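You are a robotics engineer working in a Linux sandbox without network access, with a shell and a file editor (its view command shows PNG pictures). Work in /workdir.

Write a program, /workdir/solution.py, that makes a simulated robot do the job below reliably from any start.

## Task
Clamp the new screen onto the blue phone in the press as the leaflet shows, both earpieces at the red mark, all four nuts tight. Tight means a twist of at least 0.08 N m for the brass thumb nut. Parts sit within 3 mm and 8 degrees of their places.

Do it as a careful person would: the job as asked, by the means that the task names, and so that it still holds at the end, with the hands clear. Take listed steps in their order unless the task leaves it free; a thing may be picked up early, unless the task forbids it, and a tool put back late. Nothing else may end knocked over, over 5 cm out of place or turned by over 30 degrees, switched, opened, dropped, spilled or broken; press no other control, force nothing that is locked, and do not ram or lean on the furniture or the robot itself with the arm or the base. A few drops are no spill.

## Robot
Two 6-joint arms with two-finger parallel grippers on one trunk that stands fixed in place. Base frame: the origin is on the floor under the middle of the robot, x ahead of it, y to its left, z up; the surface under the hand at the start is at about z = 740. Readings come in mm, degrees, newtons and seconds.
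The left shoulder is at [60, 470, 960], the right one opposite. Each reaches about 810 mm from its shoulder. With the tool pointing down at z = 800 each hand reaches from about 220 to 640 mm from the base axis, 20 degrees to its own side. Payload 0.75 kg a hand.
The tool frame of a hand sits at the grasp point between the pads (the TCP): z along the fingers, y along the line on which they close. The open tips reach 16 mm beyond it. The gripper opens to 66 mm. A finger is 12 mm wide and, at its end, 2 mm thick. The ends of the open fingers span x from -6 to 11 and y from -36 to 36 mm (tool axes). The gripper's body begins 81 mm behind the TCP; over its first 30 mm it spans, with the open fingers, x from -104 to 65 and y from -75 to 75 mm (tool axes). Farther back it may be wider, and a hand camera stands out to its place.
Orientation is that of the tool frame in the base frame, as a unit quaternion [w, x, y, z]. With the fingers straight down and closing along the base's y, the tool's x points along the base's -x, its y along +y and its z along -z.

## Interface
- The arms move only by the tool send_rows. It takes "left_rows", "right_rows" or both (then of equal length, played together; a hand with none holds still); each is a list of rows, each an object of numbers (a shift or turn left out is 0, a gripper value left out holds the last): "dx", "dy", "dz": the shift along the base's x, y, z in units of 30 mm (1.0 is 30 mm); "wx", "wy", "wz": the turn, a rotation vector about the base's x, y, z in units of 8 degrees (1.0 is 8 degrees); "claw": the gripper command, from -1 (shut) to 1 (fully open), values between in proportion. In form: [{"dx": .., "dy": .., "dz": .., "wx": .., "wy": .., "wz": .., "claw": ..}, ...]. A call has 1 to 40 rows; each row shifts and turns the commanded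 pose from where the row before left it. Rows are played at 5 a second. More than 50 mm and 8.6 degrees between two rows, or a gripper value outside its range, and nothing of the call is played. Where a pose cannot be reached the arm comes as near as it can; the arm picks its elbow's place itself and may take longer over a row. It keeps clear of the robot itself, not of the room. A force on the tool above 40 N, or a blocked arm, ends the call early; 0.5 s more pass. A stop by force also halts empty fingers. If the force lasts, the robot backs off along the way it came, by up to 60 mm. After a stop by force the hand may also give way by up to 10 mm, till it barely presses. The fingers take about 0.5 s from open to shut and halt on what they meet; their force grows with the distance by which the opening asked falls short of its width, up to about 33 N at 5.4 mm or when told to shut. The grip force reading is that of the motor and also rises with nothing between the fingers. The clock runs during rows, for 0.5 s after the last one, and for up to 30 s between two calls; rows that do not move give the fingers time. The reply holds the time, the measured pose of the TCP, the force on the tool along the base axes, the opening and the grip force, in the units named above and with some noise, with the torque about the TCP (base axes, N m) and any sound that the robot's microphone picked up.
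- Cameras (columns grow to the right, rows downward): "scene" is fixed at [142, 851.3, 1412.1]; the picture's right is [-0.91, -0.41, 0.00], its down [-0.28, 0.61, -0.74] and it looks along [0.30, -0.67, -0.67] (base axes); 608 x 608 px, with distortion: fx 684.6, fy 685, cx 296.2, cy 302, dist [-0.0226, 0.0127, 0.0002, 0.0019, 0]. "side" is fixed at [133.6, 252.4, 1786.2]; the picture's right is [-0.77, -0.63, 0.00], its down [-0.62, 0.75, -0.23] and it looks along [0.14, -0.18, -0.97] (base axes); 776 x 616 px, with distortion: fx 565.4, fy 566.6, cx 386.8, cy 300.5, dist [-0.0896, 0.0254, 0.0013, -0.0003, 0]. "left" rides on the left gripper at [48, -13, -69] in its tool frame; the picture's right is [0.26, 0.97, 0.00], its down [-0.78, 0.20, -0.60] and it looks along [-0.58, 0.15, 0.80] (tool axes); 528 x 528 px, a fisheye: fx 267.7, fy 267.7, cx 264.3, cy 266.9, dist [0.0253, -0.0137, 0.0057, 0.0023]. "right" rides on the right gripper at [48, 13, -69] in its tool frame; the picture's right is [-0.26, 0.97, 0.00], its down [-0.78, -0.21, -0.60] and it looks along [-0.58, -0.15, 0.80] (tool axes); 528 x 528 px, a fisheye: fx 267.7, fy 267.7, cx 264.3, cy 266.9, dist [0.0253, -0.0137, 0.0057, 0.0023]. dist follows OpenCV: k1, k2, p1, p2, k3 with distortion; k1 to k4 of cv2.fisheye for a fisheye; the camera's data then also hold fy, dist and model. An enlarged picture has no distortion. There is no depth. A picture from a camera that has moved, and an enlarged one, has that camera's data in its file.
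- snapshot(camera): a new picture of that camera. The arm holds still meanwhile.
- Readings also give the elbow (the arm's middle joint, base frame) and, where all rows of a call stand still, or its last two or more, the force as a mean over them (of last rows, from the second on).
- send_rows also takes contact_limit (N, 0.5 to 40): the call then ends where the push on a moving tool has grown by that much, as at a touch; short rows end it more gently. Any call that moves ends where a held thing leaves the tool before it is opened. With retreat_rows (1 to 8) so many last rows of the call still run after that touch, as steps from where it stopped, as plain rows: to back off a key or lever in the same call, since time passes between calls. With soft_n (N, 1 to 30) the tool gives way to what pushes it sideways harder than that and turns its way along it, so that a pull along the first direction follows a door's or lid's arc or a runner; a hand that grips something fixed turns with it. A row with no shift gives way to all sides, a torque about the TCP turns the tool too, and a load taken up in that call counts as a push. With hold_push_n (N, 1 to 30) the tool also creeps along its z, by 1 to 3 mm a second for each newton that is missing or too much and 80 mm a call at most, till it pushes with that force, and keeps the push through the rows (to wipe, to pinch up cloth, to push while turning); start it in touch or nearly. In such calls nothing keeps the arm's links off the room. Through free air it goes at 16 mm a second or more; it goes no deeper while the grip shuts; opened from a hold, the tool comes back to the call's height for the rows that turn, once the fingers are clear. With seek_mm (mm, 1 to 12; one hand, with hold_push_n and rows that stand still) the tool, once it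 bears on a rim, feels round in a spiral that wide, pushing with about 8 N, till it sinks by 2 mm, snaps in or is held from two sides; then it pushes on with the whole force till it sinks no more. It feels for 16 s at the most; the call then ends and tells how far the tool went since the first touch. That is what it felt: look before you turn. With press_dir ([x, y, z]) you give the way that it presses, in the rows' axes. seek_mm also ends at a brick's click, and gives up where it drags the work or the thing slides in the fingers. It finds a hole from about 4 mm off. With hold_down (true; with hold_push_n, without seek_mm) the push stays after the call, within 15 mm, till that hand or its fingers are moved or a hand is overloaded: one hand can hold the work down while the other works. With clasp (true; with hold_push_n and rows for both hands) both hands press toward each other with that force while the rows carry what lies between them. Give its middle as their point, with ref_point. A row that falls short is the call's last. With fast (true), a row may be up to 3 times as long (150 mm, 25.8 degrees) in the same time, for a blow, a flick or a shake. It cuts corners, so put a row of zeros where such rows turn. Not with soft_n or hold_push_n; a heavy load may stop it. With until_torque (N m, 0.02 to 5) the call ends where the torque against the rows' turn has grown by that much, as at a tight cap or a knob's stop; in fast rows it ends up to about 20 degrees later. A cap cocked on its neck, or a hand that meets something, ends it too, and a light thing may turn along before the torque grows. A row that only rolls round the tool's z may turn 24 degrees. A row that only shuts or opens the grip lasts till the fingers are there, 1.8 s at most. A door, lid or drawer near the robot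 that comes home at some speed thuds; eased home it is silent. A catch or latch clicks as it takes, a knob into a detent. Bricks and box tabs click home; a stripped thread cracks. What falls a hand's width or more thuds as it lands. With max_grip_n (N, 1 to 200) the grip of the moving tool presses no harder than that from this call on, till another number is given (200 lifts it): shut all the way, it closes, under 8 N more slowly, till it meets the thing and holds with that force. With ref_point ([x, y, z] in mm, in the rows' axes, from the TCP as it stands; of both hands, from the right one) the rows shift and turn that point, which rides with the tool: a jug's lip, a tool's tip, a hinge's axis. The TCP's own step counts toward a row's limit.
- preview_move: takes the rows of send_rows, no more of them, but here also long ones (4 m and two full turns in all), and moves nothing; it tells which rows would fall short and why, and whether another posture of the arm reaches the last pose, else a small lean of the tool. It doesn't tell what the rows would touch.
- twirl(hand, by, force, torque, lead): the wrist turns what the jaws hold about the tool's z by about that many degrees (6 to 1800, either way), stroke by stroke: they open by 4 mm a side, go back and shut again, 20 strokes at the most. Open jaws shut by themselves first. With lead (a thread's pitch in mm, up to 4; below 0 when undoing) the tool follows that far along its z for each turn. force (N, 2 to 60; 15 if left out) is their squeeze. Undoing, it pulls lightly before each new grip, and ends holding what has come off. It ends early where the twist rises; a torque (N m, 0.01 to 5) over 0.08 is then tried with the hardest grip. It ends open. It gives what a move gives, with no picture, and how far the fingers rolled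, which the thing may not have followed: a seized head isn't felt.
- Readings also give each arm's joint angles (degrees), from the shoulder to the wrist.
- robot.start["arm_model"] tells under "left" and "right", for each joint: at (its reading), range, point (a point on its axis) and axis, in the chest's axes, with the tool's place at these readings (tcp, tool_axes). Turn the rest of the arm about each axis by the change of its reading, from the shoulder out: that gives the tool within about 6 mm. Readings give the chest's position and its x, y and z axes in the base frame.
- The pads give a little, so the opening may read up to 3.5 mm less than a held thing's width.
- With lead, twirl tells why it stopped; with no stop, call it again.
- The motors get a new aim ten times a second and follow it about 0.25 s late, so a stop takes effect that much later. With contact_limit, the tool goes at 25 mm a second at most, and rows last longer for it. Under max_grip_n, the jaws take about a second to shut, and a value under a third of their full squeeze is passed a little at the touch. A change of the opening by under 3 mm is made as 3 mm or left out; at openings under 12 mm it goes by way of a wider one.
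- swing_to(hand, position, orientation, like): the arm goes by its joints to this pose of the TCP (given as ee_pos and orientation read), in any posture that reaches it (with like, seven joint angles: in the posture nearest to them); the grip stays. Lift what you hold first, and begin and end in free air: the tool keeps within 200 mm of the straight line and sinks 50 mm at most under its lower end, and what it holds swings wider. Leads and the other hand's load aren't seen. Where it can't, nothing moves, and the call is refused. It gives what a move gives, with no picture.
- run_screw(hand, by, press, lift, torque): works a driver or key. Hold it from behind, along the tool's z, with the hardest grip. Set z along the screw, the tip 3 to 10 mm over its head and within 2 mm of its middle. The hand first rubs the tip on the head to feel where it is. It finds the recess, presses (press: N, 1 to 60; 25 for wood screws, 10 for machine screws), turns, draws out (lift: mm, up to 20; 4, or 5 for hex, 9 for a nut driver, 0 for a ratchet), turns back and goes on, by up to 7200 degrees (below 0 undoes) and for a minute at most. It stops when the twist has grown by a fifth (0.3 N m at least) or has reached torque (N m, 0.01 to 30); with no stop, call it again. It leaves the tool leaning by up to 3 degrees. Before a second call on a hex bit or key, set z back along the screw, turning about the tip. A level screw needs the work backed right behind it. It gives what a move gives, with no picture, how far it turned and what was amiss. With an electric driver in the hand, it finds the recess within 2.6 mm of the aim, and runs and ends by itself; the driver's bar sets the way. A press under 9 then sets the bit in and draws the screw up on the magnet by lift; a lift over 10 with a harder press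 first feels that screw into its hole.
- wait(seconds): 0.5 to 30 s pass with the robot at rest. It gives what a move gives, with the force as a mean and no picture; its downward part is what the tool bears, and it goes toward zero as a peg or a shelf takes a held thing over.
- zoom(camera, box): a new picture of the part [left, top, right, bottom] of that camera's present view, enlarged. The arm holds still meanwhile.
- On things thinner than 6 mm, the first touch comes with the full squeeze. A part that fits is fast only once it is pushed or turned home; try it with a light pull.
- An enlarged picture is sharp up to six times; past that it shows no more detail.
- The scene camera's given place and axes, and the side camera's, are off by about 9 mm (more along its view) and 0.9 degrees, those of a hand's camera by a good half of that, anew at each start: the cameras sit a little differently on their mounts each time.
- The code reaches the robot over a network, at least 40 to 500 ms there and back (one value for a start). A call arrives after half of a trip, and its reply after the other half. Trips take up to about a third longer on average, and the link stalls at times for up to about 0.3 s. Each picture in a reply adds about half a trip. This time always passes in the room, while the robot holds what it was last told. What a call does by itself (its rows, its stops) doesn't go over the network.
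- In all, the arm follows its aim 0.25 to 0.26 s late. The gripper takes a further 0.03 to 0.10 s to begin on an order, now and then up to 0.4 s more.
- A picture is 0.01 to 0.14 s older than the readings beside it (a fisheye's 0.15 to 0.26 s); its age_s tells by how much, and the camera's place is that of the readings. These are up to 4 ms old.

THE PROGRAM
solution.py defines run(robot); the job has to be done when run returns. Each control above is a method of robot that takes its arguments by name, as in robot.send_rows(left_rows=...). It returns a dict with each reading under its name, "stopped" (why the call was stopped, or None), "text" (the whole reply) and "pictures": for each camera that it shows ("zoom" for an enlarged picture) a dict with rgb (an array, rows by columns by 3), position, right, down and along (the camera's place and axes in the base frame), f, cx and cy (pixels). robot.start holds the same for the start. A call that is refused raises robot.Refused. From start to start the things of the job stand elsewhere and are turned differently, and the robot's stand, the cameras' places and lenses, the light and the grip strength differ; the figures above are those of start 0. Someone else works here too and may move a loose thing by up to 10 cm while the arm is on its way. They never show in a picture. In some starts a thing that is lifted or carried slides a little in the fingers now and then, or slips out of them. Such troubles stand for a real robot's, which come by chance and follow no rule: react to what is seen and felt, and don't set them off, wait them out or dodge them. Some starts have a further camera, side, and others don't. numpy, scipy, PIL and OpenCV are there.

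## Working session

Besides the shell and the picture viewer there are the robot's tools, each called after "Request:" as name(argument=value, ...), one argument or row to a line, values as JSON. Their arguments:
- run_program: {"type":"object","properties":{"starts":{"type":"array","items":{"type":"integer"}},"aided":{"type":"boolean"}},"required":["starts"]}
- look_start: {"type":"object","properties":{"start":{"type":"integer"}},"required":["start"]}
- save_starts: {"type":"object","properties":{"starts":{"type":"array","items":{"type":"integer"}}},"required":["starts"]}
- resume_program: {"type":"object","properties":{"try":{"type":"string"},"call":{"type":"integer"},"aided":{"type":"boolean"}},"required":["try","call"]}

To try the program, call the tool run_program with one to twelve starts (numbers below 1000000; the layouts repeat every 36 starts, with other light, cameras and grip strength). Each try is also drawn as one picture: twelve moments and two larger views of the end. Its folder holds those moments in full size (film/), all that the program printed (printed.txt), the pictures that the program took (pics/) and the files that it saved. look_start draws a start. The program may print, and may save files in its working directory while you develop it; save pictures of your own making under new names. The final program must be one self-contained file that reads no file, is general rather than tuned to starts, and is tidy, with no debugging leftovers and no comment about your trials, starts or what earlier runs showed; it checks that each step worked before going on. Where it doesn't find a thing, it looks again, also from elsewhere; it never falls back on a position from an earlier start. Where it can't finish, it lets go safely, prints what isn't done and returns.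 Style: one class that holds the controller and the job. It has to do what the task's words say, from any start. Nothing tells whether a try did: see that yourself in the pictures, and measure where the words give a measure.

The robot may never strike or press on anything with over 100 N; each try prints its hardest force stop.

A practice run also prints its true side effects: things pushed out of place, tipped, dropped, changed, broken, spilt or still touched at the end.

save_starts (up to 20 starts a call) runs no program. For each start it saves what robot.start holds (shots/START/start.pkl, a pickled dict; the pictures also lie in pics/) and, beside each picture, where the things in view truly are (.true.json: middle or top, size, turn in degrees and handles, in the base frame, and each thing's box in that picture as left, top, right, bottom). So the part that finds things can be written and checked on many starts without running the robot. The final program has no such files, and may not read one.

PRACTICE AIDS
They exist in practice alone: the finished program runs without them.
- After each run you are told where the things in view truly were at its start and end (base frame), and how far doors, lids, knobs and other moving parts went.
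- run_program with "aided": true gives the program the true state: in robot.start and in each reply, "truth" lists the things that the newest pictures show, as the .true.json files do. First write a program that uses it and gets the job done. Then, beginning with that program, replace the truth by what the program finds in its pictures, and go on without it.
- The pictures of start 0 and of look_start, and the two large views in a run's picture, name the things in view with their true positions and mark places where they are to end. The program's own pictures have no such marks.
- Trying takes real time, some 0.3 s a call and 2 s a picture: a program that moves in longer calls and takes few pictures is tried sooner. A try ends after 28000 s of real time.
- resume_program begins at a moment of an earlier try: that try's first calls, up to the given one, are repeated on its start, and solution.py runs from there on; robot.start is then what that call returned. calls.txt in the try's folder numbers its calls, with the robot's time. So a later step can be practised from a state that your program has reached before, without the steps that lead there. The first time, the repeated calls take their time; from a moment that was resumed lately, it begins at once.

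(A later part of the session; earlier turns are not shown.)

```bash
cd /workdir && cat dev/aid.py; cat dev/trouble.py dev/fits.py dev/mk.sh dev/pics.py dev/ins.py; python3 dev/trouble.py 052 | tail -n +148
```

```text
"""Development helpers: truth seeds, state pickles."""
import pickle,time,os
from job import *
import job,resource
resource.setrlimit(resource.RLIMIT_DATA,(2200<<20,2200<<20))
np.set_printoptions(precision=2,suppress=True,linewidth=220)
KINDS={'screen press':PRESS,'orange corner stop':STOP,'green rubber pad':GREEN_PAD,'open blue phone':PHONE,'white screen bezel':BEZEL,'new phone screen':SCREEN,'yellow rubber pad':YELLOW_PAD,'pressure plate':PLATE,'red clamp bar':BAR,'brass thumb nut':NUT}
def true_things(tr):
    tr=tr['things'] if isinstance(tr,dict) else tr;out=[]
    for t in tr:
        k=KINDS.get(t['name'])
        if k is None: continue
        x,y,_=t['centre'];z=t['foot_top_z'][0]
        if k is PRESS: P=level(x,y,752,t['yaw']+90)
        elif k is STOP: P=level(x,y,z,t['yaw']+180)@shift(-7,-7)
        elif k in (BAR,NUT): P=level(x,y,z,t['yaw'])
        else: P=level(x,y,752.5 if abs(z-752.5)<1 else z,t['yaw']+90)
        out.append(Record(kind=k,pose=P,slot=None))
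    return out
ALL=[PRESS,STOP,BAR,NUT]+FLATS
class P(pickle.Pickler):
    def persistent_id(s,o):
        for i,k in enumerate(ALL):
            if o is k: return i
class U(pickle.Unpickler):
    def persistent_load(s,i): return ALL[i]
    def find_class(s,m,n): return Record if n in('SimpleNamespace','Record') else super().find_class(m,n)
def save(j,name):
    d={k:v for k,v in j.__dict__.items() if k not in('robot',) and not callable(v)}
    P(open(name+'.pkl','wb')).dump(d);print('SAVED',name,'t',j.now['time_s'],'call',j.calls)
def load(j,path):
    d=U(open(path,'rb')).load()
    if 'time_s' in j.now: assert abs(j.now['time_s']-d['now']['time_s'])<1.0,('wrong call',j.now['time_s'],d['now']['time_s'])
    j.__dict__.update(d)
    for t in j.trays: t.kind=TRAY
    for h in j.hands:
        if not hasattr(h,'friction'): h.friction=FRICTION.copy();h.slack=np.zeros(6)
    for t in j.things:
        if not hasattr(t,'slot'): t.slot=inv(j.press.pose)@t.pose if t.seated else None
def xyz(P): return np.r_[P[:3,3],twist(P)[3:]]
def drawfit(pic,shape,pose,others=(),k=1.5):
    im=cv2.resize(np.ascontiguousarray(pic['rgb'][:,:,::-1]),None,fx=k,fy=k,interpolation=cv2.INTER_CUBIC)
    rim=outline(shape,pose,others)
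    if len(rim.points)<2: return im
    miss,rows,scale,strength,seen=find_edges(pic,rim,pose,0.6)
    for p,m,s,sc in zip(project(pic,carry(pose,rim.points)),miss,strength,scale):
        q=(p+0.5)*k-0.5
        if 0<=q[0]<im.shape[1] and 0<=q[1]<im.shape[0]:
            cv2.circle(im,(int(q[0]*16),int(q[1]*16)),18,(0,255,0) if s>0.3 and abs(m)<max(0.9,0.5*sc) else (255,0,255),-1,cv2.LINE_AA,4)
    return im
import inspect
class Dev(ScreenJob):
    n=0;goal=None;verbose=True
    def __init__(self,robot):
        self.calls=0;me=self
        class Proxy:
            start=robot.start;Refused=robot.Refused
            def __getattr__(s,name):
                def f(**k):
                    me.calls+=1;return getattr(robot,name)(**k)
                return f
        super().__init__(Proxy())
    def keep(self,tag):
        self.state_no=getattr(self,'state_no',0)+1;save(self,f'c{self.calls}')
    def make(self,m):
        self.keep('');super().make(m)
    def tighten(self,hand,nut,grip):
        self.keep('');print(f"== t{self.now['time_s']:.0f} tighten",hand.side,xyz(nut.slot)[:3]);super().tighten(hand,nut,grip)
    def tug(self,pull):
        self.keep('');super().tug(pull)
    def log_step(self,hand,step,felt,slip): self.steps_log.append(f'{felt*100:.0f}/{slip:.1f}')
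    def wrench(self,hand,nut,f):
        self.steps_log=[]
        try: r=super().wrench(hand,nut,f)
        finally: print('   steps',' '.join(self.steps_log))
        print(f"   wrench {r} friction {f:.2f} wound {self.wound(hand):.0f}",self.opening(hand));return r
    def spin(self,hand,nut):
        super().spin(hand,nut);print(f"   spin {nut.slot[2,3]:.1f} wound {self.wound(hand):.0f} seen z {nut.pose[2,3]-PRESS_TOP:.1f}",self.opening(hand))
    def find_parts(self,last_seen=None):
        super().find_parts(last_seen)
        if last_seen is not None: print('   found',self.things[-1].kind.name,xyz(self.things[-1].pose).round(1),round(self.things[-1].merit,2))
    def resume(self,path,call=None):
        load(self,path)
        if call: self.calls=call
        steps=ScreenJob.steps(self)
        self.steps=lambda: ([('shift',lambda:self.shift_press([self.press],self.awkwardness))] if all(t.slot is None for t in self.things) else [])+steps[1:]
    def measure(self,hand,pics,shape,guess,spread,others=(),**o):
        seen=super().measure(hand,pics,shape,guess,spread,others,**o)
        tag=inspect.stack(0)[1].function
        if tag in('scan','<listcomp>','sight_press','knurl','inspect'): return seen
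        if tag=='<genexpr>':
            if spread[0]>5 : return seen
            tag='aim_at'
        camera=self.camera(hand);name=([k.name for k in ALL if k.shape is shape or getattr(k,'whole',0) is shape]+['?'])[0]
        others=[([solid(layers(*finger(self.opening(hand),s))) for s in(-1,1)],inv(hand.mount))]+[(t.kind.shape,inv(camera)@t.pose) for t in others]
        Dev.n+=1;os.makedirs('fits',exist_ok=True)
        im=drawfit(pics[0],shape,seen.pose,others)
        cv2.putText(im,f'{Dev.n} {tag} {name} {seen.share:.2f} t{self.now["time_s"]:.0f}',(5,22),0,0.7,(0,255,255),2)
        cv2.imwrite(f'fits/{Dev.n:03d}.jpg',im,[cv2.IMWRITE_JPEG_QUALITY,85])
        print(f'  [{Dev.n}] t{self.now["time_s"]:.0f} {tag} {name[:6]} {seen.share:.2f}/{seen.hits:.0f}',twist(inv(guess)@seen.place).round(1))
        return seen
    def snap(self,hand,tag,points=None):
        Dev.n+=1;os.makedirs('fits',exist_ok=True)
        pic=self.look(hand) if points is None else self.close_up(hand,points)
        im=cv2.resize(np.ascontiguousarray(pic['rgb'][:,:,::-1]),None,fx=1.5,fy=1.5,interpolation=cv2.INTER_CUBIC)
        cv2.putText(im,f'{Dev.n} {tag}',(5,22),0,0.7,(0,255,255),2);cv2.imwrite(f'fits/{Dev.n:03d}.jpg',im)
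    def aim_at(self,hand,slot):
        Dev.goal=super().aim_at(hand,slot);return Dev.goal
    def let_go(self,hand):
        Dev.goal=None;super().let_go(hand)
    def carry_out(self,m):
        g=m.way[1]
        print(f"== t{self.now['time_s']:.0f}",m.thing.kind.name,m.way[0].side[0].upper(),'tilt%.0f'%tilt(m.thing.pose),g.style,'cost %.0f'%m.cost,'from',xyz(m.thing.pose)[[0,1,2,5]].round(),*(('slot',xyz(m.slot)[[0,1,2,5]].round()) if m.slot is not None else ('to',xyz(m.goal)[[0,1,5]].round())))
        super().carry_out(m)
    def shut_jaws(self,hand,f):
        super().shut_jaws(hand,f);print('   shut',self.opening(hand),self.now[hand.side+'_finger_force'])
    def pull(self,hand,path):
        print(f"== t{self.now['time_s']:.0f} pull",hand.side,xyz(path[0])[[0,1,5]],'->',xyz(path[-1])[[0,1,5]]);t=self.tool(hand)
        self.pull_log=[]
        try: super().pull(hand,path)
        finally: print('   forces',*[','.join(map(str,f)) for f in self.pull_log])
        print('   pulled',gap(t,self.tool(hand)).round(1),self.opening(hand),f"t{self.now['time_s']:.0f}")
    def inspect(self,thing,yaw):
        before=Record(kind=thing.kind,pose=thing.pose,merit=thing.merit,eye=thing.eye,slot=None);self.zoomed=None
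        super().inspect(thing,yaw)
        hand=self.hands[int(before.pose[1,3]<0)];Dev.n+=1
        print(f'  [{Dev.n}] t{self.now["time_s"]:.0f} inspect {before.merit:.2f}',xyz(before.pose)[:3].round(),f'-> {thing.merit:.2f}',xyz(thing.pose)[:3].round(),f'tilt {tilt(thing.pose):.0f}')
        if self.zoomed is not None:
            os.makedirs('fits',exist_ok=True);im=drawfit(self.zoomed,thing.kind.whole,inv(self.camera(hand))@thing.pose)
            cv2.putText(im,f'{Dev.n} inspect {thing.merit:.2f} tilt {tilt(thing.pose):.0f}',(5,22),0,0.7,(0,255,255),2);cv2.imwrite(f'fits/{Dev.n:03d}.jpg',im)
            self.before=before;self.zoomed={k:v for k,v in self.zoomed.items() if k!='image'};P(open(f'i{Dev.n:03d}.pkl','wb')).dump({k:v for k,v in self.__dict__.items() if k!='robot' and not callable(v)})
        self.zoomed=None
    def close_up(self,*a,**k):
        pic=super().close_up(*a,**k)
        if inspect.stack(0)[1].function=='inspect': self.zoomed=pic
        return pic
    def go(self,hand,*a,**k):
        super().go(hand,*a,**k)
        if inspect.stack(0)[1].function=='pull': self.pull_log.append(np.round(self.now[hand.side+'_force']).astype(int).tolist())
    def sight_press(self,hand,error=3.0):
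        r=super().sight_press(hand,error)
        if self.things: print('   sight',r,xyz(self.press.pose)[[0,1,5]])
        return r
def traced(name):
    def f(self,hand,*a,**k):
        r=getattr(ScreenJob,name)(self,hand,*a,**k)
        if Dev.goal is not None and hand.held and Dev.verbose: print(f'     {name:7s}',twist(inv(Dev.goal)@self.held_at(hand)).round(1),np.round(self.now[hand.side+'_force']))
        return r
    return f
for name in('steer','settle','lower','wiggle'): setattr(Dev,name,traced(name))
def logged_drive(self,hand,waypoints,speed,*a,**k):
    before=self.joints(hand)-hand.offsets;prev=(waypoints[-2]-hand.offsets if len(waypoints)>1 else before);old=hand.aim.copy()
    r=ScreenJob.drive(self,hand,waypoints,speed,*a,**k)
    st=[f.function for f in inspect.stack(0)[1:5]]
    with open('drives.pkl','ab') as f: pickle.dump(dict(t=self.now['time_s'],side=hand.side,before=before,prev=prev,goal=waypoints[-1]-hand.offsets,old=old,aim=hand.aim.copy(),after=self.joints(hand)-hand.offsets,slack=hand.slack.copy(),friction=hand.friction.copy(),who=st,held=hand.held and hand.held.kind.name,speed=speed),f)
    return r
Dev.drive=logged_drive
import sys,glob
for f in sorted(glob.glob(f'/workdir/runs/{sys.argv[1]}*/printed.txt'),key=lambda f:int(f.split('start')[1].split('/')[0])):
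    print('#####',f.split('/')[-2]);last=None;fit=''
    for l in open(f):
        l=l.rstrip()
        if l.startswith('=='): last=l;fit=''
        elif l.startswith('  ['): fit=l.split(']')[0].strip()+']'
        elif l.startswith('   found'): print('    ',l.strip())
        elif l and l[0]!=' ' and not l.startswith(('SAVED','The screen is cl')):
            if last and not l.startswith('END'): print(last[3:125]);last=None
            print('  !',l.replace('; looking again','').replace('; the commanded pose is now the measured one','')[:170],fit if not l.startswith('END') else '')
import sys,glob,cv2,numpy as np
run=glob.glob(f'/workdir/runs/{sys.argv[1]}*')[0];F=sorted(glob.glob(run+'/fits/*.jpg'))
if len(sys.argv)>2:
    N=[]
    for a in sys.argv[2].split(','):
        N+=list(range(int(a.split('-')[0]),int(a.split('-')[-1])+1))
    F=[f'{run}/fits/{n:03d}.jpg' for n in N]
ims=[cv2.imread(f) for f in F];ims=[i for i in ims if i is not None];n=len(ims);cols=min(n,2) if n<=4 else 3 if n<=6 else 4 if n<=12 else 5;size=min(792,1700//cols)
ims=[cv2.resize(i,(size,size),interpolation=cv2.INTER_AREA) for i in ims]
while len(ims)%cols: ims.append(np.zeros_like(ims[0]))
cv2.imwrite('/tmp/a.png',np.vstack([np.hstack(ims[i:i+cols]) for i in range(0,len(ims),cols)]))
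#!/bin/bash
# mk.sh [RUNDIR STATE [CALL]]
cd /workdir; python3 dev/build.py
if [ -n "$1" ]; then sed "s|#RESUME|j.resume('/workdir/runs/$1/$2.pkl',${3:-None})|" dev/full.py > solution.py; else cp dev/full.py solution.py; fi
import sys,glob,cv2,numpy as np
run=f'/workdir/runs/{sys.argv[1]}';t0,t1=map(float,sys.argv[2:4]);step=int(sys.argv[4]) if len(sys.argv)>4 else 1
F=[];P=iter(sorted((f for f in glob.glob(run+'/pics/*.png') if '/000_' not in f),key=lambda f:int(f.split('/')[-1].split('_')[0])))
for l in open(run+'/calls.txt'):
    w=l.split()
    if len(w)>3 and w[3] in('zoom','snapshot'):
        f=next(P)
        if t0<=float(w[1])<=t1: F.append((f,w[1]))
F=F[::-1][::step][::-1];n=len(F);cols=min(n,3) if n<=6 else 4 if n<=12 else 6;size=min(528,1500//cols)
ims=[cv2.putText(cv2.resize(cv2.imread(f),(size,size),interpolation=cv2.INTER_AREA),t,(5,20),0,0.6,(0,255,255),2) for f,t in F]
while len(ims)%cols: ims.append(np.zeros_like(ims[0]))
cv2.imwrite('/tmp/a.png',np.vstack([np.hstack(ims[i:i+cols]) for i in range(0,len(ims),cols)]))
import sys,glob,re,numpy as np
from collections import defaultdict
R=defaultdict(list)
for f in sorted(glob.glob(f'/workdir/runs/{sys.argv[1]}*/printed.txt')):
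    txt=[l.rstrip() for l in open(f) if l.strip()];cur=None
    for l in txt:
        if l.startswith('=='):
            cur=None
            if ' slot ' in l:
                name=re.match(r'== t\d+ (.*?) [LR] ',l).group(1);cur=dict(run=f.split('start')[1].split('/')[0],head=l,lower=0,wig=0,checks=0,fail=None,last=None,hits=None,loc=None);R[name].append(cur)
        elif cur:
            if l.startswith('     lower'): cur['lower']+=1
            if l.startswith('     wiggle'): cur['wig']+=1
            if l.startswith('     '): cur['last']=l[12:].split(']')[0]+']'
            if 'aim_at' in l: cur['hits']=l.split('/')[1].split()[0]
            if 'locate' in l and cur['last']: cur['loc']=l.split(None,4)[4]
            if 'looking again' in l: cur['fail']=l[:50]
for k,v in R.items():
    print('##',k,len(v),'attempts',np.bincount([c['lower'] for c in v]),'wiggles',np.bincount([c['wig'] for c in v]))
    if len(sys.argv)>2 and sys.argv[2] in k:
        for c in v: print(c['run'],c['head'].split(k)[1].split('cost')[0],c['lower'],c['wig'],c['hits'],c['last'],c['loc'],c['fail'] or '')
t642 DROP thumb nut at [ 356. -174.  848.]
  ! dropped 
     found thumb nut [ 381.6 -332.9  751.7   70.5   68.5  -70.5] 0.98
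t750 DROP thumb nut at [436. -22. 836.]
  ! dropped 
     found thumb nut [446.8 -24.9 754.8  -0.6   1.2 -16.7] 0.95
  ! END t 782.7 calls 346 cpu 94 
##### 052_start17
t203 DROP thumb nut at [ 456. -164.  843.]
  ! dropped 
     found thumb nut [ 447.1 -163.   751.7 -120.9   12.9  120.9] 0.98
t308 thumb nut R tilt90 (np.float64(-60.0), 42) cost 97 from [ 342. -189.  752.  -47.] to [ 360. -210.  120.]
  ! the thumb nut is not where it was [9]
     found thumb nut [316.4  16.2 808.3  -2.2  89.8   1.1] 0.57
t350 thumb nut L tilt90 (np.float64(0.0), 0) cost 228 from [316.  16. 808.   1.] to [352. 210. 127.]
  ! the thumb nut is not where it was [11]
     found thumb nut [ 332.4 -194.1  751.7   47.4   80.7  -47.4] 0.97
t456 DROP corner stop at [443.  91. 849.]
  ! dropped 
     found corner stop [633.4 412.3 746.  126.1  -3.7 116. ] 0.79
  ! NO RIGHTING [25]
t568 DROP thumb nut at [ 475. -178.  856.]
  ! dropped 
     found thumb nut [329.6 -92.3 742.1  -0.    0.1  -4.8] 0.99
t627 DROP clamp bar at [460.  88. 844.]
  ! dropped 
     found clamp bar [478.1  80.4 751.3   1.4   1.   67.5] 0.78
t676 DROP corner stop at [443. 114. 842.]
  ! dropped 
     found corner stop [653.8 393.6 750.1  57.  -76.1  69. ] 0.64
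  ! NO RIGHTING [37]
t771 DROP thumb nut at [ 452. -157.  848.]
  ! dropped 
     found thumb nut [ 394.1 -278.3  754.    -5.6  179.9    0. ] 0.99
t833 thumb nut R tilt90 (np.float64(120.0), 42) cost 115 from [ 363. -216.  752. -110.] to [ 360. -210. -150.]
  ! the right arm does not reach [50]
     found thumb nut [ 359.2 -206.2  740.     0.     0.    -0.4] 0.98
  ! END t 914.3 calls 448 cpu 142 
```

```bash
cd /workdir && grep -v '^$' runs/052_start8/printed.txt | grep -v SAVED | cut -c1-200 | head -300
```

```text
  [1] t174 locate thumb  1.00/90 [-0.  -0.5  0.7  0.  -0.  -3.2]
   shut 23.0 27.9
  [2] t182 check_hold thumb  0.96/58 [-0.4 -0.7  0.4  0.   0.  -0.5]
== t189 DROP thumb nut at [ 384. -163.  858.]
dropped; looking again
   sight True [466.81  -1.25  -7.29]
  [3] t216 inspect 0.53 [ 343. -137.  740.] -> 0.92 [ 380. -171.  741.] tilt 1
   found thumb nut [ 379.6 -170.9  740.7   -0.3   -0.7    2.4] 0.92
  [4] t230 locate corner 1.00/176 [-1.6  0.7  0.4 -0.1 -0.1 -0.2]
   shut 29.0 28.0
  [5] t238 check_hold corner 0.94/121 [-0.4  0.5  0.3 -0.  -0.2 -0.1]
== t244 DROP corner stop at [387. 164. 843.]
dropped; looking again
   sight True [467.12  -1.47  -7.34]
  [6] t276 inspect 0.22 [ 414. -114.  757.] -> 0.09 [ 429. -120.  775.] tilt 89
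  [7] t287 inspect 0.18 [294. 152. 756.] -> 0.81 [338. 163. 762.] tilt 90
   found corner stop [ 337.7  162.9  761.9  121.1   12.4 -121.1] 0.81
== t287 corner stop L tilt90 (np.float64(-170.0), -21) cost 294 from [ 338.  163.  762. -121.] to [ 339.  144. -110.]
  [8] t310 locate corner 0.88/176 [ 1.4 -0.9  0.3 -1.1  1.1  1. ]
   shut 28.0 27.9
  [9] t318 check_hold corner 0.94/129 [ 0.2  0.3  0.3  0.9 -1.  -0.6]
== t328 corner stop L tilt90 (np.float64(-150.0), 42) cost 97 from [ 339.  144.  762. -110.] to [329. 116.  30.]
  [10] t346 locate corner 0.31/55 [-4.8  1.  -1.7  0.7  3.7 -0.3]
the corner stop is not where it was; looking again
   sight True [467.39  -1.66  -7.39]
  [11] t373 inspect 0.26 [ 425. -123.  740.] -> 0.46 [ 366. -162.  784.] tilt 92
  [12] t379 inspect 0.13 [416. -64. 778.] -> 0.20 [ 370. -109.  793.] tilt 2
  [13] t385 inspect 0.12 [397. -83. 780.] -> 0.13 [ 340. -131.  816.] tilt 90
  [14] t402 inspect 0.21 [306. 231. 752.] -> 0.21 [292. 247. 760.] tilt 91
  [15] t409 inspect 0.16 [346. 130. 740.] -> 0.82 [351. 125. 761.] tilt 90
   found corner stop [351.2 125.4 761.1 -96.4 -69.4 117.3] 0.82
== t409 corner stop L tilt90 (np.float64(-150.0), 42) cost 97 from [351. 125. 761. 117.] to [341. 118. -15.]
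  [16] t430 locate corner 0.87/140 [-0.4 -1.7  0.2 -1.2 -1.  -0.1]
   shut 0.0 21.9
the fingers have missed the corner stop; looking again
   sight True [466.86  -1.2   -7.33]
  [17] t492 inspect 0.26 [ 424. -121.  740.] -> 0.49 [ 378. -167.  740.] tilt 5
  [18] t498 inspect 0.18 [427. -87. 756.] -> 0.19 [ 370. -135.  816.] tilt 90
  [19] t504 inspect 0.12 [418. -63. 779.] -> 0.25 [ 386. -102.  784.] tilt 79
  [20] t515 inspect 0.11 [307. 230. 746.] -> 0.38 [247. 191. 784.] tilt 82
  [21] t528 inspect 0.21 [305. 227. 760.] -> 0.37 [311. 267. 746.] tilt 89
  [22] t534 inspect 0.19 [302. 254. 748.] -> 0.35 [316. 255. 758.] tilt 105
  [23] t540 inspect 0.17 [296. 168. 769.] -> 0.19 [298. 200. 794.] tilt 1
  [24] t546 inspect 0.14 [337. 108. 740.] -> 0.72 [330. 117. 761.] tilt 90
   found corner stop [329.5 116.8 761.1 -53.6  72.6 -13.4] 0.72
== t546 corner stop L tilt90 (np.float64(30.0), 0) cost 228 from [330. 117. 761. -13.] to [355. 126. 119.]
  [25] t562 locate corner 0.70/127 [ 3.2  0.3 -0.4 -0.2 -0.   0.7]
   shut 31.0 27.9
  [26] t580 check_hold corner 0.86/142 [-1.3 -0.7  0.1 -0.7  0.9 -1.3]
== t594 corner stop L tilt90 (np.float64(30.0), -49) cost 99 from [355. 126. 761. 119.] to [330. 116.  45.]
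  [27] t614 locate corner 0.90/195 [ 0.5  0.3 -1.1  1.4 -2.6 -0.7]
   shut 31.0 28.3
  [28] t627 check_hold corner 0.82/161 [-0.6 -0.  -0.  -1.1  1.4  1.2]
  [29] t654 locate thumb  0.98/88 [-0.6 -1.7  0.9 -0.   0.  -3.3]
   shut 22.5 28.2
  [30] t664 check_hold thumb  0.98/54 [ 1.  -0.9 -0.1 -0.1  0.   0. ]
== t674 DROP thumb nut at [396. -73. 845.]
dropped; looking again
   sight True [466.96  -1.08  -7.33]
  [31] t702 inspect 0.51 [ 285. -188.  754.] -> 0.83 [ 277. -216.  754.] tilt 88
   found thumb nut [ 276.8 -216.3  754.1   33.5   84.1  -44.9] 0.83
== t702 clamp bar R tilt0 (2, 0, 0, 0) cost 47 from [ 316. -165.  740.   48.] to [ 315. -120.    0.]
  [32] t717 locate clamp  0.94/164 [-0.8  1.3 -1.8  0.1 -0.5 -1.3]
   shut 19.5 28.0
  [33] t731 check_hold clamp  0.98/147 [-0.3 -1.8  0.7  1.4 -0.7 -0.3]
== t741 thumb nut R tilt88 (np.float64(-50.0), 42) cost 96 from [ 277. -216.  754.  -45.] to [ 330. -180.  -37.]
  [34] t760 locate thumb  0.69/86 [12.5  0.4 -1.3  0.4  6.1 -2.2]
the right arm was stopped: stopped in row 3 (right hand): the force on the tool passed its limit at 40 N (the readings are from after the stop); the commanded pose is now the measured one; looking aga
   sight True [466.89  -1.16  -7.33]
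  [35] t785 inspect 0.51 [ 343. -361.  739.] -> 0.01 [ 292. -409.  806.] tilt 89
  [36] t790 inspect 0.41 [ 272. -126.  752.] -> 0.02 [ 219. -170.  788.] tilt 91
  [37] t795 inspect 0.41 [ 323. -274.  762.] -> 0.01 [ 345. -230.  799.] tilt 38
  [38] t800 inspect 0.41 [ 342. -135.  771.] -> 0.25 [ 375. -159.  754.] tilt 90
  [39] t811 inspect 0.55 [ 358. -129.  749.] -> 0.33 [ 339. -173.  801.] tilt 45
  [40] t815 inspect 0.46 [ 272. -122.  738.] -> 0.15 [ 222. -167.  781.] tilt 43
  [41] t820 inspect 0.30 [ 333. -277.  738.] -> 0.27 [ 357. -257.  798.] tilt 58
  [42] t834 inspect 0.51 [ 340. -354.  749.] -> 0.00 [ 340. -354.  749.] tilt 6
  [43] t841 inspect 0.42 [ 333. -274.  745.] -> 0.75 [ 294. -243.  790.] tilt 76
   found thumb nut [ 293.6 -242.7  790.3   76.4   45.   -98.4] 0.75
== t841 thumb nut R tilt76 (np.float64(60.0), 7) cost 243 from [ 294. -243.  790.  -98.] to [ 336. -213.  110.]
  [44] t857 locate thumb  0.02/3 [-3.3 -0.1 -1.   1.  -0.8 -0.1]
the thumb nut is not where it was; looking again
   sight True [467.01  -1.03  -7.33]
  [45] t876 inspect 0.51 [ 362. -124.  739.] -> 0.70 [ 377. -171.  743.] tilt 5
  [46] t881 inspect 0.50 [ 273. -128.  745.] -> 0.01 [ 229. -173.  795.] tilt 0
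  [47] t886 inspect 0.40 [ 332. -344.  773.] -> 0.01 [ 279. -391.  805.] tilt 90
  [48] t891 inspect 0.38 [ 326. -275.  762.] -> 0.24 [ 348. -260.  797.] tilt 36
  [49] t902 inspect 0.54 [ 359. -130.  749.] -> 0.33 [ 394. -173.  756.] tilt 90
  [50] t907 inspect 0.46 [ 341. -356.  753.] -> 0.01 [ 297. -401.  795.] tilt 1
  [51] t913 inspect 0.39 [ 569. -167.  776.] -> 0.17 [ 545. -206.  806.] tilt 79
  [52] t918 inspect 0.38 [ 284. -226.  740.] -> 0.91 [ 276. -219.  752.] tilt 90
   found thumb nut [ 275.6 -218.7  751.7   38.3   84.   -38.3] 0.91
== t918 thumb nut R tilt90 (np.float64(-50.0), 42) cost 114 from [ 276. -219.  752.  -38.] to [ 330. -195.  120.]
  [53] t939 locate thumb  0.78/99 [-3.   0.5  1.  -0.4  1.1  3.2]
   shut 22.8 28.2
  [54] t948 check_hold thumb  0.83/79 [ 1.1  1.2 -0.  -0.  -0.2 -0.2]
  [55] t970 locate clamp  0.97/171 [ 0.5  0.5 -1.9  0.1 -0.5  0.1]
   shut 19.5 28.3
  [56] t984 check_hold clamp  0.97/147 [ 0.8  0.1  0.5  2.6 -1.  -0.1]
== t989 DROP clamp bar at [ 398. -170.  862.]
dropped; looking again
   sight True [467.03  -1.    -7.34]
   found clamp bar [ 387.8 -137.9  744.9   -4.3    7.    81.5] 0.91
  [57] t1019 locate corner 0.98/162 [ 0.9  1.9 -1.2  0.5 -0.1 -0.3]
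   shut 29.0 28.1
  [58] t1029 check_hold corner 0.85/84 [-0.   0.6  0.3  0.8  0.   0.1]
== t1034 DROP corner stop at [373. 226. 862.]
dropped; looking again
   sight True [467.15  -1.09  -7.36]
  [59] t1064 inspect 0.33 [401. -72. 776.] -> 0.23 [ 354. -113.  793.] tilt 7
  [60] t1074 inspect 0.17 [421. 247. 779.] -> 0.52 [443. 237. 764.] tilt 95
  [61] t1080 inspect 0.16 [317. 144. 754.] -> 0.11 [322. 101. 763.] tilt 90
  [62] t1086 inspect 0.15 [294. 248. 742.] -> 0.74 [310. 259. 738.] tilt 3
  [63] t1099 inspect 0.29 [298. 255. 752.] -> 0.48 [308. 267. 757.] tilt 89
  [64] t1105 inspect 0.18 [325. 134. 747.] -> 0.27 [345. 121. 760.] tilt 89
  [65] t1127 inspect 0.26 [406. -69. 777.] -> 0.23 [ 456. -112.  761.] tilt 92
  [66] t1140 inspect 0.19 [428. 251. 768.] -> 0.42 [398. 270. 820.] tilt 79
  [67] t1146 inspect 0.16 [320. 144. 758.] -> 0.16 [289. 130. 807.] tilt 85
  [68] t1152 inspect 0.15 [299. 259. 776.] -> 0.74 [309. 260. 739.] tilt 2
  [69] t1207 inspect 0.36 [ 405. -167.  779.] -> 0.31 [ 441. -161.  775.] tilt 105
  [70] t1213 inspect 0.35 [ 420. -145.  751.] -> 0.31 [ 445. -157.  740.] tilt 0
  [71] t1224 inspect 0.29 [351. 127. 755.] -> 0.21 [331. 129. 761.] tilt 89
  [72] t1230 inspect 0.27 [297. 249. 749.] -> 0.76 [310. 259. 737.] tilt 2
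  [73] t1286 inspect 0.33 [ 452. -147.  742.] -> 0.26 [ 436. -138.  753.] tilt 90
  [74] t1298 inspect 0.30 [300. 248. 752.] -> 0.39 [297. 264. 754.] tilt 4
  [75] t1304 inspect 0.28 [465. 239. 754.] -> 0.79 [447. 258. 747.] tilt 96
   found corner stop [ 446.6  258.3  746.6 -126.9  -12.8 -113.1] 0.79
NO RIGHTING
  [76] t1320 locate thumb  0.02/2 [-0.7  0.7 -0.   0.  -0.  -0.1]
the thumb nut is not where it was; looking again
   sight True [467.03  -1.22  -7.36]
  [77] t1342 inspect 0.56 [ 616. -147.  737.] -> 0.40 [ 559. -194.  786.] tilt 84
  [78] t1348 inspect 0.47 [ 346. -351.  751.] -> 0.01 [ 301. -397.  792.] tilt 179
  [79] t1353 inspect 0.44 [ 580. -154.  773.] -> 0.43 [ 526. -198.  764.] tilt 89
  [80] t1359 inspect 0.31 [ 341. -264.  774.] -> 0.23 [ 379. -245.  810.] tilt 154
  [81] t1370 inspect 0.61 [ 345. -272.  760.] -> 0.19 [ 375. -264.  806.] tilt 100
  [82] t1376 inspect 0.56 [ 615. -147.  737.] -> 0.49 [ 572. -197.  796.] tilt 6
  [83] t1380 inspect 0.46 [ 585. -157.  772.] -> 0.37 [ 541. -200.  753.] tilt 4
  [84] t1385 inspect 0.21 [ 444. -158.  740.] -> 0.85 [ 446. -164.  752.] tilt 90
   found thumb nut [ 445.6 -163.5  751.7  -91.3   51.8   91.3] 0.85
== t1385 thumb nut R tilt90 (np.float64(300.0), 0) cost 247 from [ 446. -164.  752.   91.] to [ 337. -150. -127.]
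  [85] t1402 locate thumb  1.00/137 [-2.5 -1.3  0.2 -0.4  1.  -1.3]
   shut 23.0 27.5
  [86] t1411 check_hold thumb  0.99/104 [ 1.7  0.2 -0.7 -0.1 -0.2  0.2]
== t1421 thumb nut R tilt90 (np.float64(0.0), -49) cost 101 from [ 337. -150.  752. -127.] to [ 330. -150.  -90.]
  [87] t1438 locate thumb  0.12/16 [-1.1 -0.3  2.8 -0.5 -8.7 -0.2]
the thumb nut is not where it was; looking again
   sight True [466.93  -1.33  -7.35]
  [88] t1456 inspect 0.44 [389. -98. 747.] -> 0.19 [ 351. -138.  799.] tilt 38
  [89] t1460 inspect 0.42 [ 326. -140.  740.] -> 0.98 [ 336. -141.  752.] tilt 90
   found thumb nut [ 336.5 -141.3  751.7 -127.     0.6  127. ] 0.98
== t1460 thumb nut R tilt90 (np.float64(360.0), -49) cost 101 from [ 336. -141.  752.  127.] to [ 330. -150.  -90.]
  [90] t1477 locate thumb  0.86/113 [-1.1 -0.1  1.1 -0.4  3.5 -0.6]
   shut 21.5 27.6
  [91] t1496 check_hold thumb  0.42/55 [ 1.2 -3.5  2.1  0.2  0.  -0.9]
  [92] t1496 check_hold thumb  0.11/13 [ 0.1 -0.4 -0.5 -0.  -0.   0. ]
  [93] t1496 check_hold thumb  0.35/44 [  3.7  -9.5  13.  -43.3 -39.   -0.1]
the thumb nut has slipped; looking again
   sight True [466.99  -1.26  -7.35]
  [94] t1521 inspect 0.47 [ 342. -360.  739.] -> 0.02 [ 293. -407.  744.] tilt 38
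  [95] t1526 inspect 0.45 [ 568. -149.  776.] -> 0.47 [ 519. -200.  766.] tilt 91
  [96] t1532 inspect 0.43 [ 324. -135.  740.] -> 0.98 [ 332. -134.  752.] tilt 90
   found thumb nut [ 331.9 -133.7  751.7  124.4    6.  -124.4] 0.98
== t1532 thumb nut R tilt90 (np.float64(10.0), -49) cost 101 from [ 332. -134.  752. -124.] to [ 330. -150.  -90.]
  [97] t1548 locate thumb  0.86/114 [-0.8  0.3  0.9 -1.4  3.8  3.3]
   shut 0.0 22.0
the fingers have missed the thumb nut; looking again
   sight True [466.93  -1.34  -7.34]
  [98] t1582 inspect 0.45 [392. -93. 737.] -> 0.43 [ 346. -131.  803.] tilt 52
  [99] t1586 inspect 0.39 [ 323. -128.  740.] -> 0.98 [ 331. -127.  752.] tilt 90
   found thumb nut [ 331.2 -127.2  751.7  124.4    6.2 -124.4] 0.98
== t1586 thumb nut R tilt90 (np.float64(10.0), -49) cost 101 from [ 331. -127.  752. -124.] to [ 330. -150.  -90.]
  [100] t1603 locate thumb  0.84/111 [-0.6  0.2  1.  -1.1  3.7 -2. ]
   shut 0.0 21.8
the fingers have missed the thumb nut; looking again
   sight True [466.91  -1.36  -7.33]
  [101] t1643 inspect 0.46 [ 342. -360.  739.] -> 0.01 [ 291. -409.  752.] tilt 90
  [102] t1648 inspect 0.45 [393. -92. 738.] -> 0.44 [ 345. -130.  801.] tilt 52
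  [103] t1653 inspect 0.45 [ 569. -149.  775.] -> 0.45 [ 521. -194.  782.] tilt 33
  [104] t1658 inspect 0.33 [ 335. -275.  738.] -> 0.14 [ 283. -315.  805.] tilt 88
  [105] t1670 inspect 0.55 [ 601. -150.  750.] -> 0.49 [ 550. -197.  790.] tilt 89
  [106] t1674 inspect 0.45 [ 573. -151.  775.] -> 0.44 [ 530. -199.  753.] tilt 5
  [107] t1679 inspect 0.41 [391. -98. 747.] -> 0.01 [ 346. -142.  752.] tilt 1
  [108] t1692 inspect 0.41 [ 343. -359.  740.] -> 0.00 [ 343. -359.  740.] tilt 3
  [109] t1698 inspect 0.41 [390. -93. 745.] -> 0.00 [ 346. -138.  767.] tilt 180
  [110] t1703 inspect 0.35 [ 334. -274.  739.] -> 0.00 [ 282. -319.  789.] tilt 90
  [111] t1707 inspect 0.31 [ 340. -320.  776.] -> 0.00 [ 295. -364.  792.] tilt 179
  [112] t1764 inspect 0.62 [282. 101. 740.] -> 0.98 [290.  98. 752.] tilt 90
   found thumb nut [ 289.9   98.2  751.7  121.7   11.4 -121.7] 0.98
== t1764 thumb nut L tilt90 (np.float64(-170.0), -7) cost 243 from [ 290.   98.  752. -122.] to [ 321.  198. -110.]
  [113] t1779 locate thumb  0.99/138 [-1.6 -0.4 -2.6  0.6 -2.1 -0. ]
   shut 22.8 28.5
  [114] t1790 check_hold thumb  0.94/98 [ 0.9 -0.3  0.4 -0.3 -0.1 -0.9]
  [115] t1814 locate thumb  0.45/36 [-0.1 -2.8  7.1  5.   5.7 -0.6]
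the thumb nut is not where it was; looking again
   sight True [466.82  -1.44  -7.34]
  [116] t1834 inspect 0.57 [ 615. -149.  738.] -> 0.40 [ 575. -201.  756.] tilt 12
  [117] t1839 inspect 0.47 [ 344. -361.  738.] -> 0.01 [ 295. -407.  744.] tilt 38
  [118] t1845 inspect 0.44 [ 577. -154.  774.] -> 0.18 [ 579. -201.  758.] tilt 33
  [119] t1850 inspect 0.33 [ 334. -268.  755.] -> 0.42 [ 355. -260.  808.] tilt 86
  [120] t1861 inspect 0.56 [ 604. -151.  749.] -> 0.49 [ 564. -201.  755.] tilt 7
  [121] t1867 inspect 0.49 [ 335. -270.  756.] -> 0.19 [ 365. -262.  795.] tilt 27
  [122] t1872 inspect 0.44 [395. -94. 737.] -> 0.01 [ 346. -142.  756.] tilt 38
  [123] t1876 inspect 0.36 [ 379. -181.  779.] -> 0.13 [ 333. -186.  806.] tilt 82
  [124] t1889 inspect 0.48 [ 344. -359.  741.] -> 0.00 [ 344. -359.  741.] tilt 1
  [125] t1896 inspect 0.34 [ 333. -274.  738.] -> 0.00 [ 281. -318.  789.] tilt 89
  [126] t1900 inspect 0.34 [ 348. -327.  776.] -> 0.01 [ 296. -373.  806.] tilt 90
  [127] t1905 inspect 0.34 [ 379. -180.  747.] -> 0.74 [ 385. -169.  743.] tilt 37
   found thumb nut [ 384.5 -168.9  742.9  -26.8   31.2   84.7] 0.74
== t1905 thumb nut L tilt90 (np.float64(30.0), -49) cost 101 from [ 321.  198.  752. -110.] to [300. 180. 120.]
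  [128] t1927 locate thumb  0.83/110 [-0.3  1.2  3.1  1.5  4.6 -5.9]
   shut 19.2 27.7
the fingers have missed the thumb nut; looking again
the left arm was stopped: stopped in row 2 (left hand): the held thing left the tool; the commanded pose is now the measured one; looking again
   sight True [466.99  -1.59  -7.36]
  [129] t1963 inspect 0.50 [315. 184. 740.] -> 0.99 [324. 189. 752.] tilt 90
   found thumb nut [ 323.5  188.9  751.7  111.7   27.7 -111.7] 0.99
== t1963 thumb nut R tilt37 (np.float64(260.0), -21) cost 45 from [ 385. -169.  743.   85.] to [ 375. -240.  -57.]
  [130] t2003 locate thumb  0.29/32 [ 0.1  0.5 13.1 -0.1 -0.1 -0.3]
the thumb nut is not where it was; looking again
   sight True [467.06  -1.52  -7.35]
  [131] t2022 inspect 0.57 [ 615. -149.  738.] -> 0.40 [ 575. -199.  769.] tilt 170
  [132] t2028 inspect 0.47 [ 344. -361.  738.] -> 0.01 [ 293. -409.  764.] tilt 90
  [133] t2033 inspect 0.45 [ 578. -153.  773.] -> 0.22 [ 567. -201.  788.] tilt 85
  [134] t2038 inspect 0.37 [ 347. -332.  774.] -> 0.01 [ 298. -377.  799.] tilt 38
  [135] t2049 inspect 0.54 [ 616. -148.  736.] -> 0.52 [ 576. -199.  780.] tilt 7
  [136] t2054 inspect 0.46 [395. -97. 743.] -> 0.02 [ 344. -144.  756.] tilt 38
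  [137] t2059 inspect 0.42 [ 582. -156.  773.] -> 0.40 [ 534. -199.  756.] tilt 34
  [138] t2064 inspect 0.32 [ 378. -178.  753.] -> 0.12 [ 353. -163.  757.] tilt 47
  [139] t2078 inspect 0.53 [ 344. -359.  739.] -> 0.00 [ 344. -359.  739.] tilt 3
  [140] t2083 inspect 0.39 [393. -95. 743.] -> 0.01 [ 349. -139.  753.] tilt 1
  [141] t2088 inspect 0.38 [ 349. -327.  774.] -> 0.01 [ 298. -375.  806.] tilt 91
  [142] t2092 inspect 0.35 [ 333. -272.  741.] -> 0.00 [ 281. -320.  806.] tilt 90
  [143] t2144 inspect 0.52 [387. -94. 747.] -> 0.14 [ 348. -130.  800.] tilt 47
  [144] t2149 inspect 0.47 [ 346. -265.  752.] -> 0.27 [ 369. -257.  803.] tilt 85
  [145] t2155 inspect 0.46 [ 608. -150.  743.] -> 0.46 [ 561. -200.  760.] tilt 40
  [146] t2159 inspect 0.45 [ 567. -148.  776.] -> 0.36 [ 518. -196.  766.] tilt 88
  [147] t2212 inspect 0.48 [394. -96. 739.] -> 0.18 [ 346. -139.  808.] tilt 74
  [148] t2217 inspect 0.47 [ 614. -145.  736.] -> 0.20 [ 567. -191.  799.] tilt 30
  [149] t2221 inspect 0.43 [ 571. -146.  777.] -> 0.34 [ 531. -196.  781.] tilt 8
  [150] t2226 inspect 0.42 [ 391. -171.  772.] -> 0.11 [ 355. -173.  764.] tilt 79
  [151] t2279 inspect 0.56 [ 348. -363.  738.] -> 0.05 [ 298. -410.  790.] tilt 90
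  [152] t2283 inspect 0.53 [ 339. -274.  739.] -> 0.28 [ 367. -255.  799.] tilt 38
  [153] t2288 inspect 0.45 [390. -93. 746.] -> 0.01 [ 344. -137.  766.] tilt 180
  [154] t2293 inspect 0.44 [ 607. -150.  744.] -> 0.38 [ 563. -202.  754.] tilt 15
a thumb nut is not to be found; looking again
   sight True [466.98  -1.59  -7.36]
  [155] t2313 inspect 0.59 [ 615. -149.  738.] -> 0.44 [ 574. -201.  756.] tilt 11
  [156] t2319 inspect 0.48 [ 344. -362.  737.] -> 0.01 [ 292. -408.  789.] tilt 90
  [157] t2324 inspect 0.46 [ 577. -154.  774.] -> 0.23 [ 564. -201.  791.] tilt 86
  [158] t2330 inspect 0.36 [ 347. -333.  774.] -> 0.02 [ 300. -381.  800.] tilt 37
  [159] t2341 inspect 0.57 [ 616. -148.  737.] -> 0.51 [ 574. -196.  810.] tilt 175
  [160] t2345 inspect 0.47 [ 583. -156.  773.] -> 0.38 [ 534. -199.  757.] tilt 38
  [161] t2350 inspect 0.44 [395. -99. 744.] -> 0.01 [ 343. -145.  764.] tilt 90
  [162] t2354 inspect 0.28 [ 380. -181.  787.] -> 0.12 [ 352. -165.  757.] tilt 43
  [163] t2368 inspect 0.50 [ 344. -359.  740.] -> 0.00 [ 344. -359.  740.] tilt 3
  [164] t2374 inspect 0.43 [393. -96. 745.] -> 0.02 [ 342. -145.  764.] tilt 90
  [165] t2379 inspect 0.37 [ 349. -327.  775.] -> 0.01 [ 300. -372.  757.] tilt 38
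  [166] t2383 inspect 0.35 [ 333. -273.  739.] -> 0.00 [ 284. -319.  744.] tilt 38
  [167] t2436 inspect 0.51 [387. -94. 746.] -> 0.12 [ 337. -138.  806.] tilt 94
  [168] t2441 inspect 0.46 [ 379. -184.  747.] -> 0.14 [ 363. -159.  746.] tilt 42
  [169] t2446 inspect 0.43 [ 615. -145.  736.] -> 0.39 [ 561. -194.  788.] tilt 87
  [170] t2452 inspect 0.42 [ 337. -356.  771.] -> 0.01 [ 289. -401.  781.] tilt 39
  [171] t2505 inspect 0.49 [ 345. -264.  752.] -> 0.11 [ 365. -267.  789.] tilt 89
  [172] t2510 inspect 0.48 [ 570. -145.  779.] -> 0.31 [ 519. -193.  807.] tilt 88
  [173] t2514 inspect 0.47 [ 615. -145.  737.] -> 0.20 [ 567. -191.  800.] tilt 30
  [174] t2520 inspect 0.46 [389. -96. 743.] -> 0.18 [ 343. -138.  783.] tilt 41
  [175] t2574 inspect 0.52 [ 355. -359.  750.] -> 0.01 [ 303. -406.  764.] tilt 90
  [176] t2578 inspect 0.51 [ 337. -274.  737.] -> 0.02 [ 287. -321.  789.] tilt 90
  [177] t2583 inspect 0.49 [393. -93. 736.] -> 0.01 [ 341. -142.  764.] tilt 91
  [178] t2587 inspect 0.41 [ 370. -174.  769.] -> 0.14 [ 364. -161.  747.] tilt 41
LOST a thumb nut is not to be found
END t 2587.2 calls 1348 cpu 506
```

```bash
cd /workdir && python3 dev/fits.py 052_start8 87,90,91,93,97,100,128,34,53,54,16,10
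```

```text
(no output)
```

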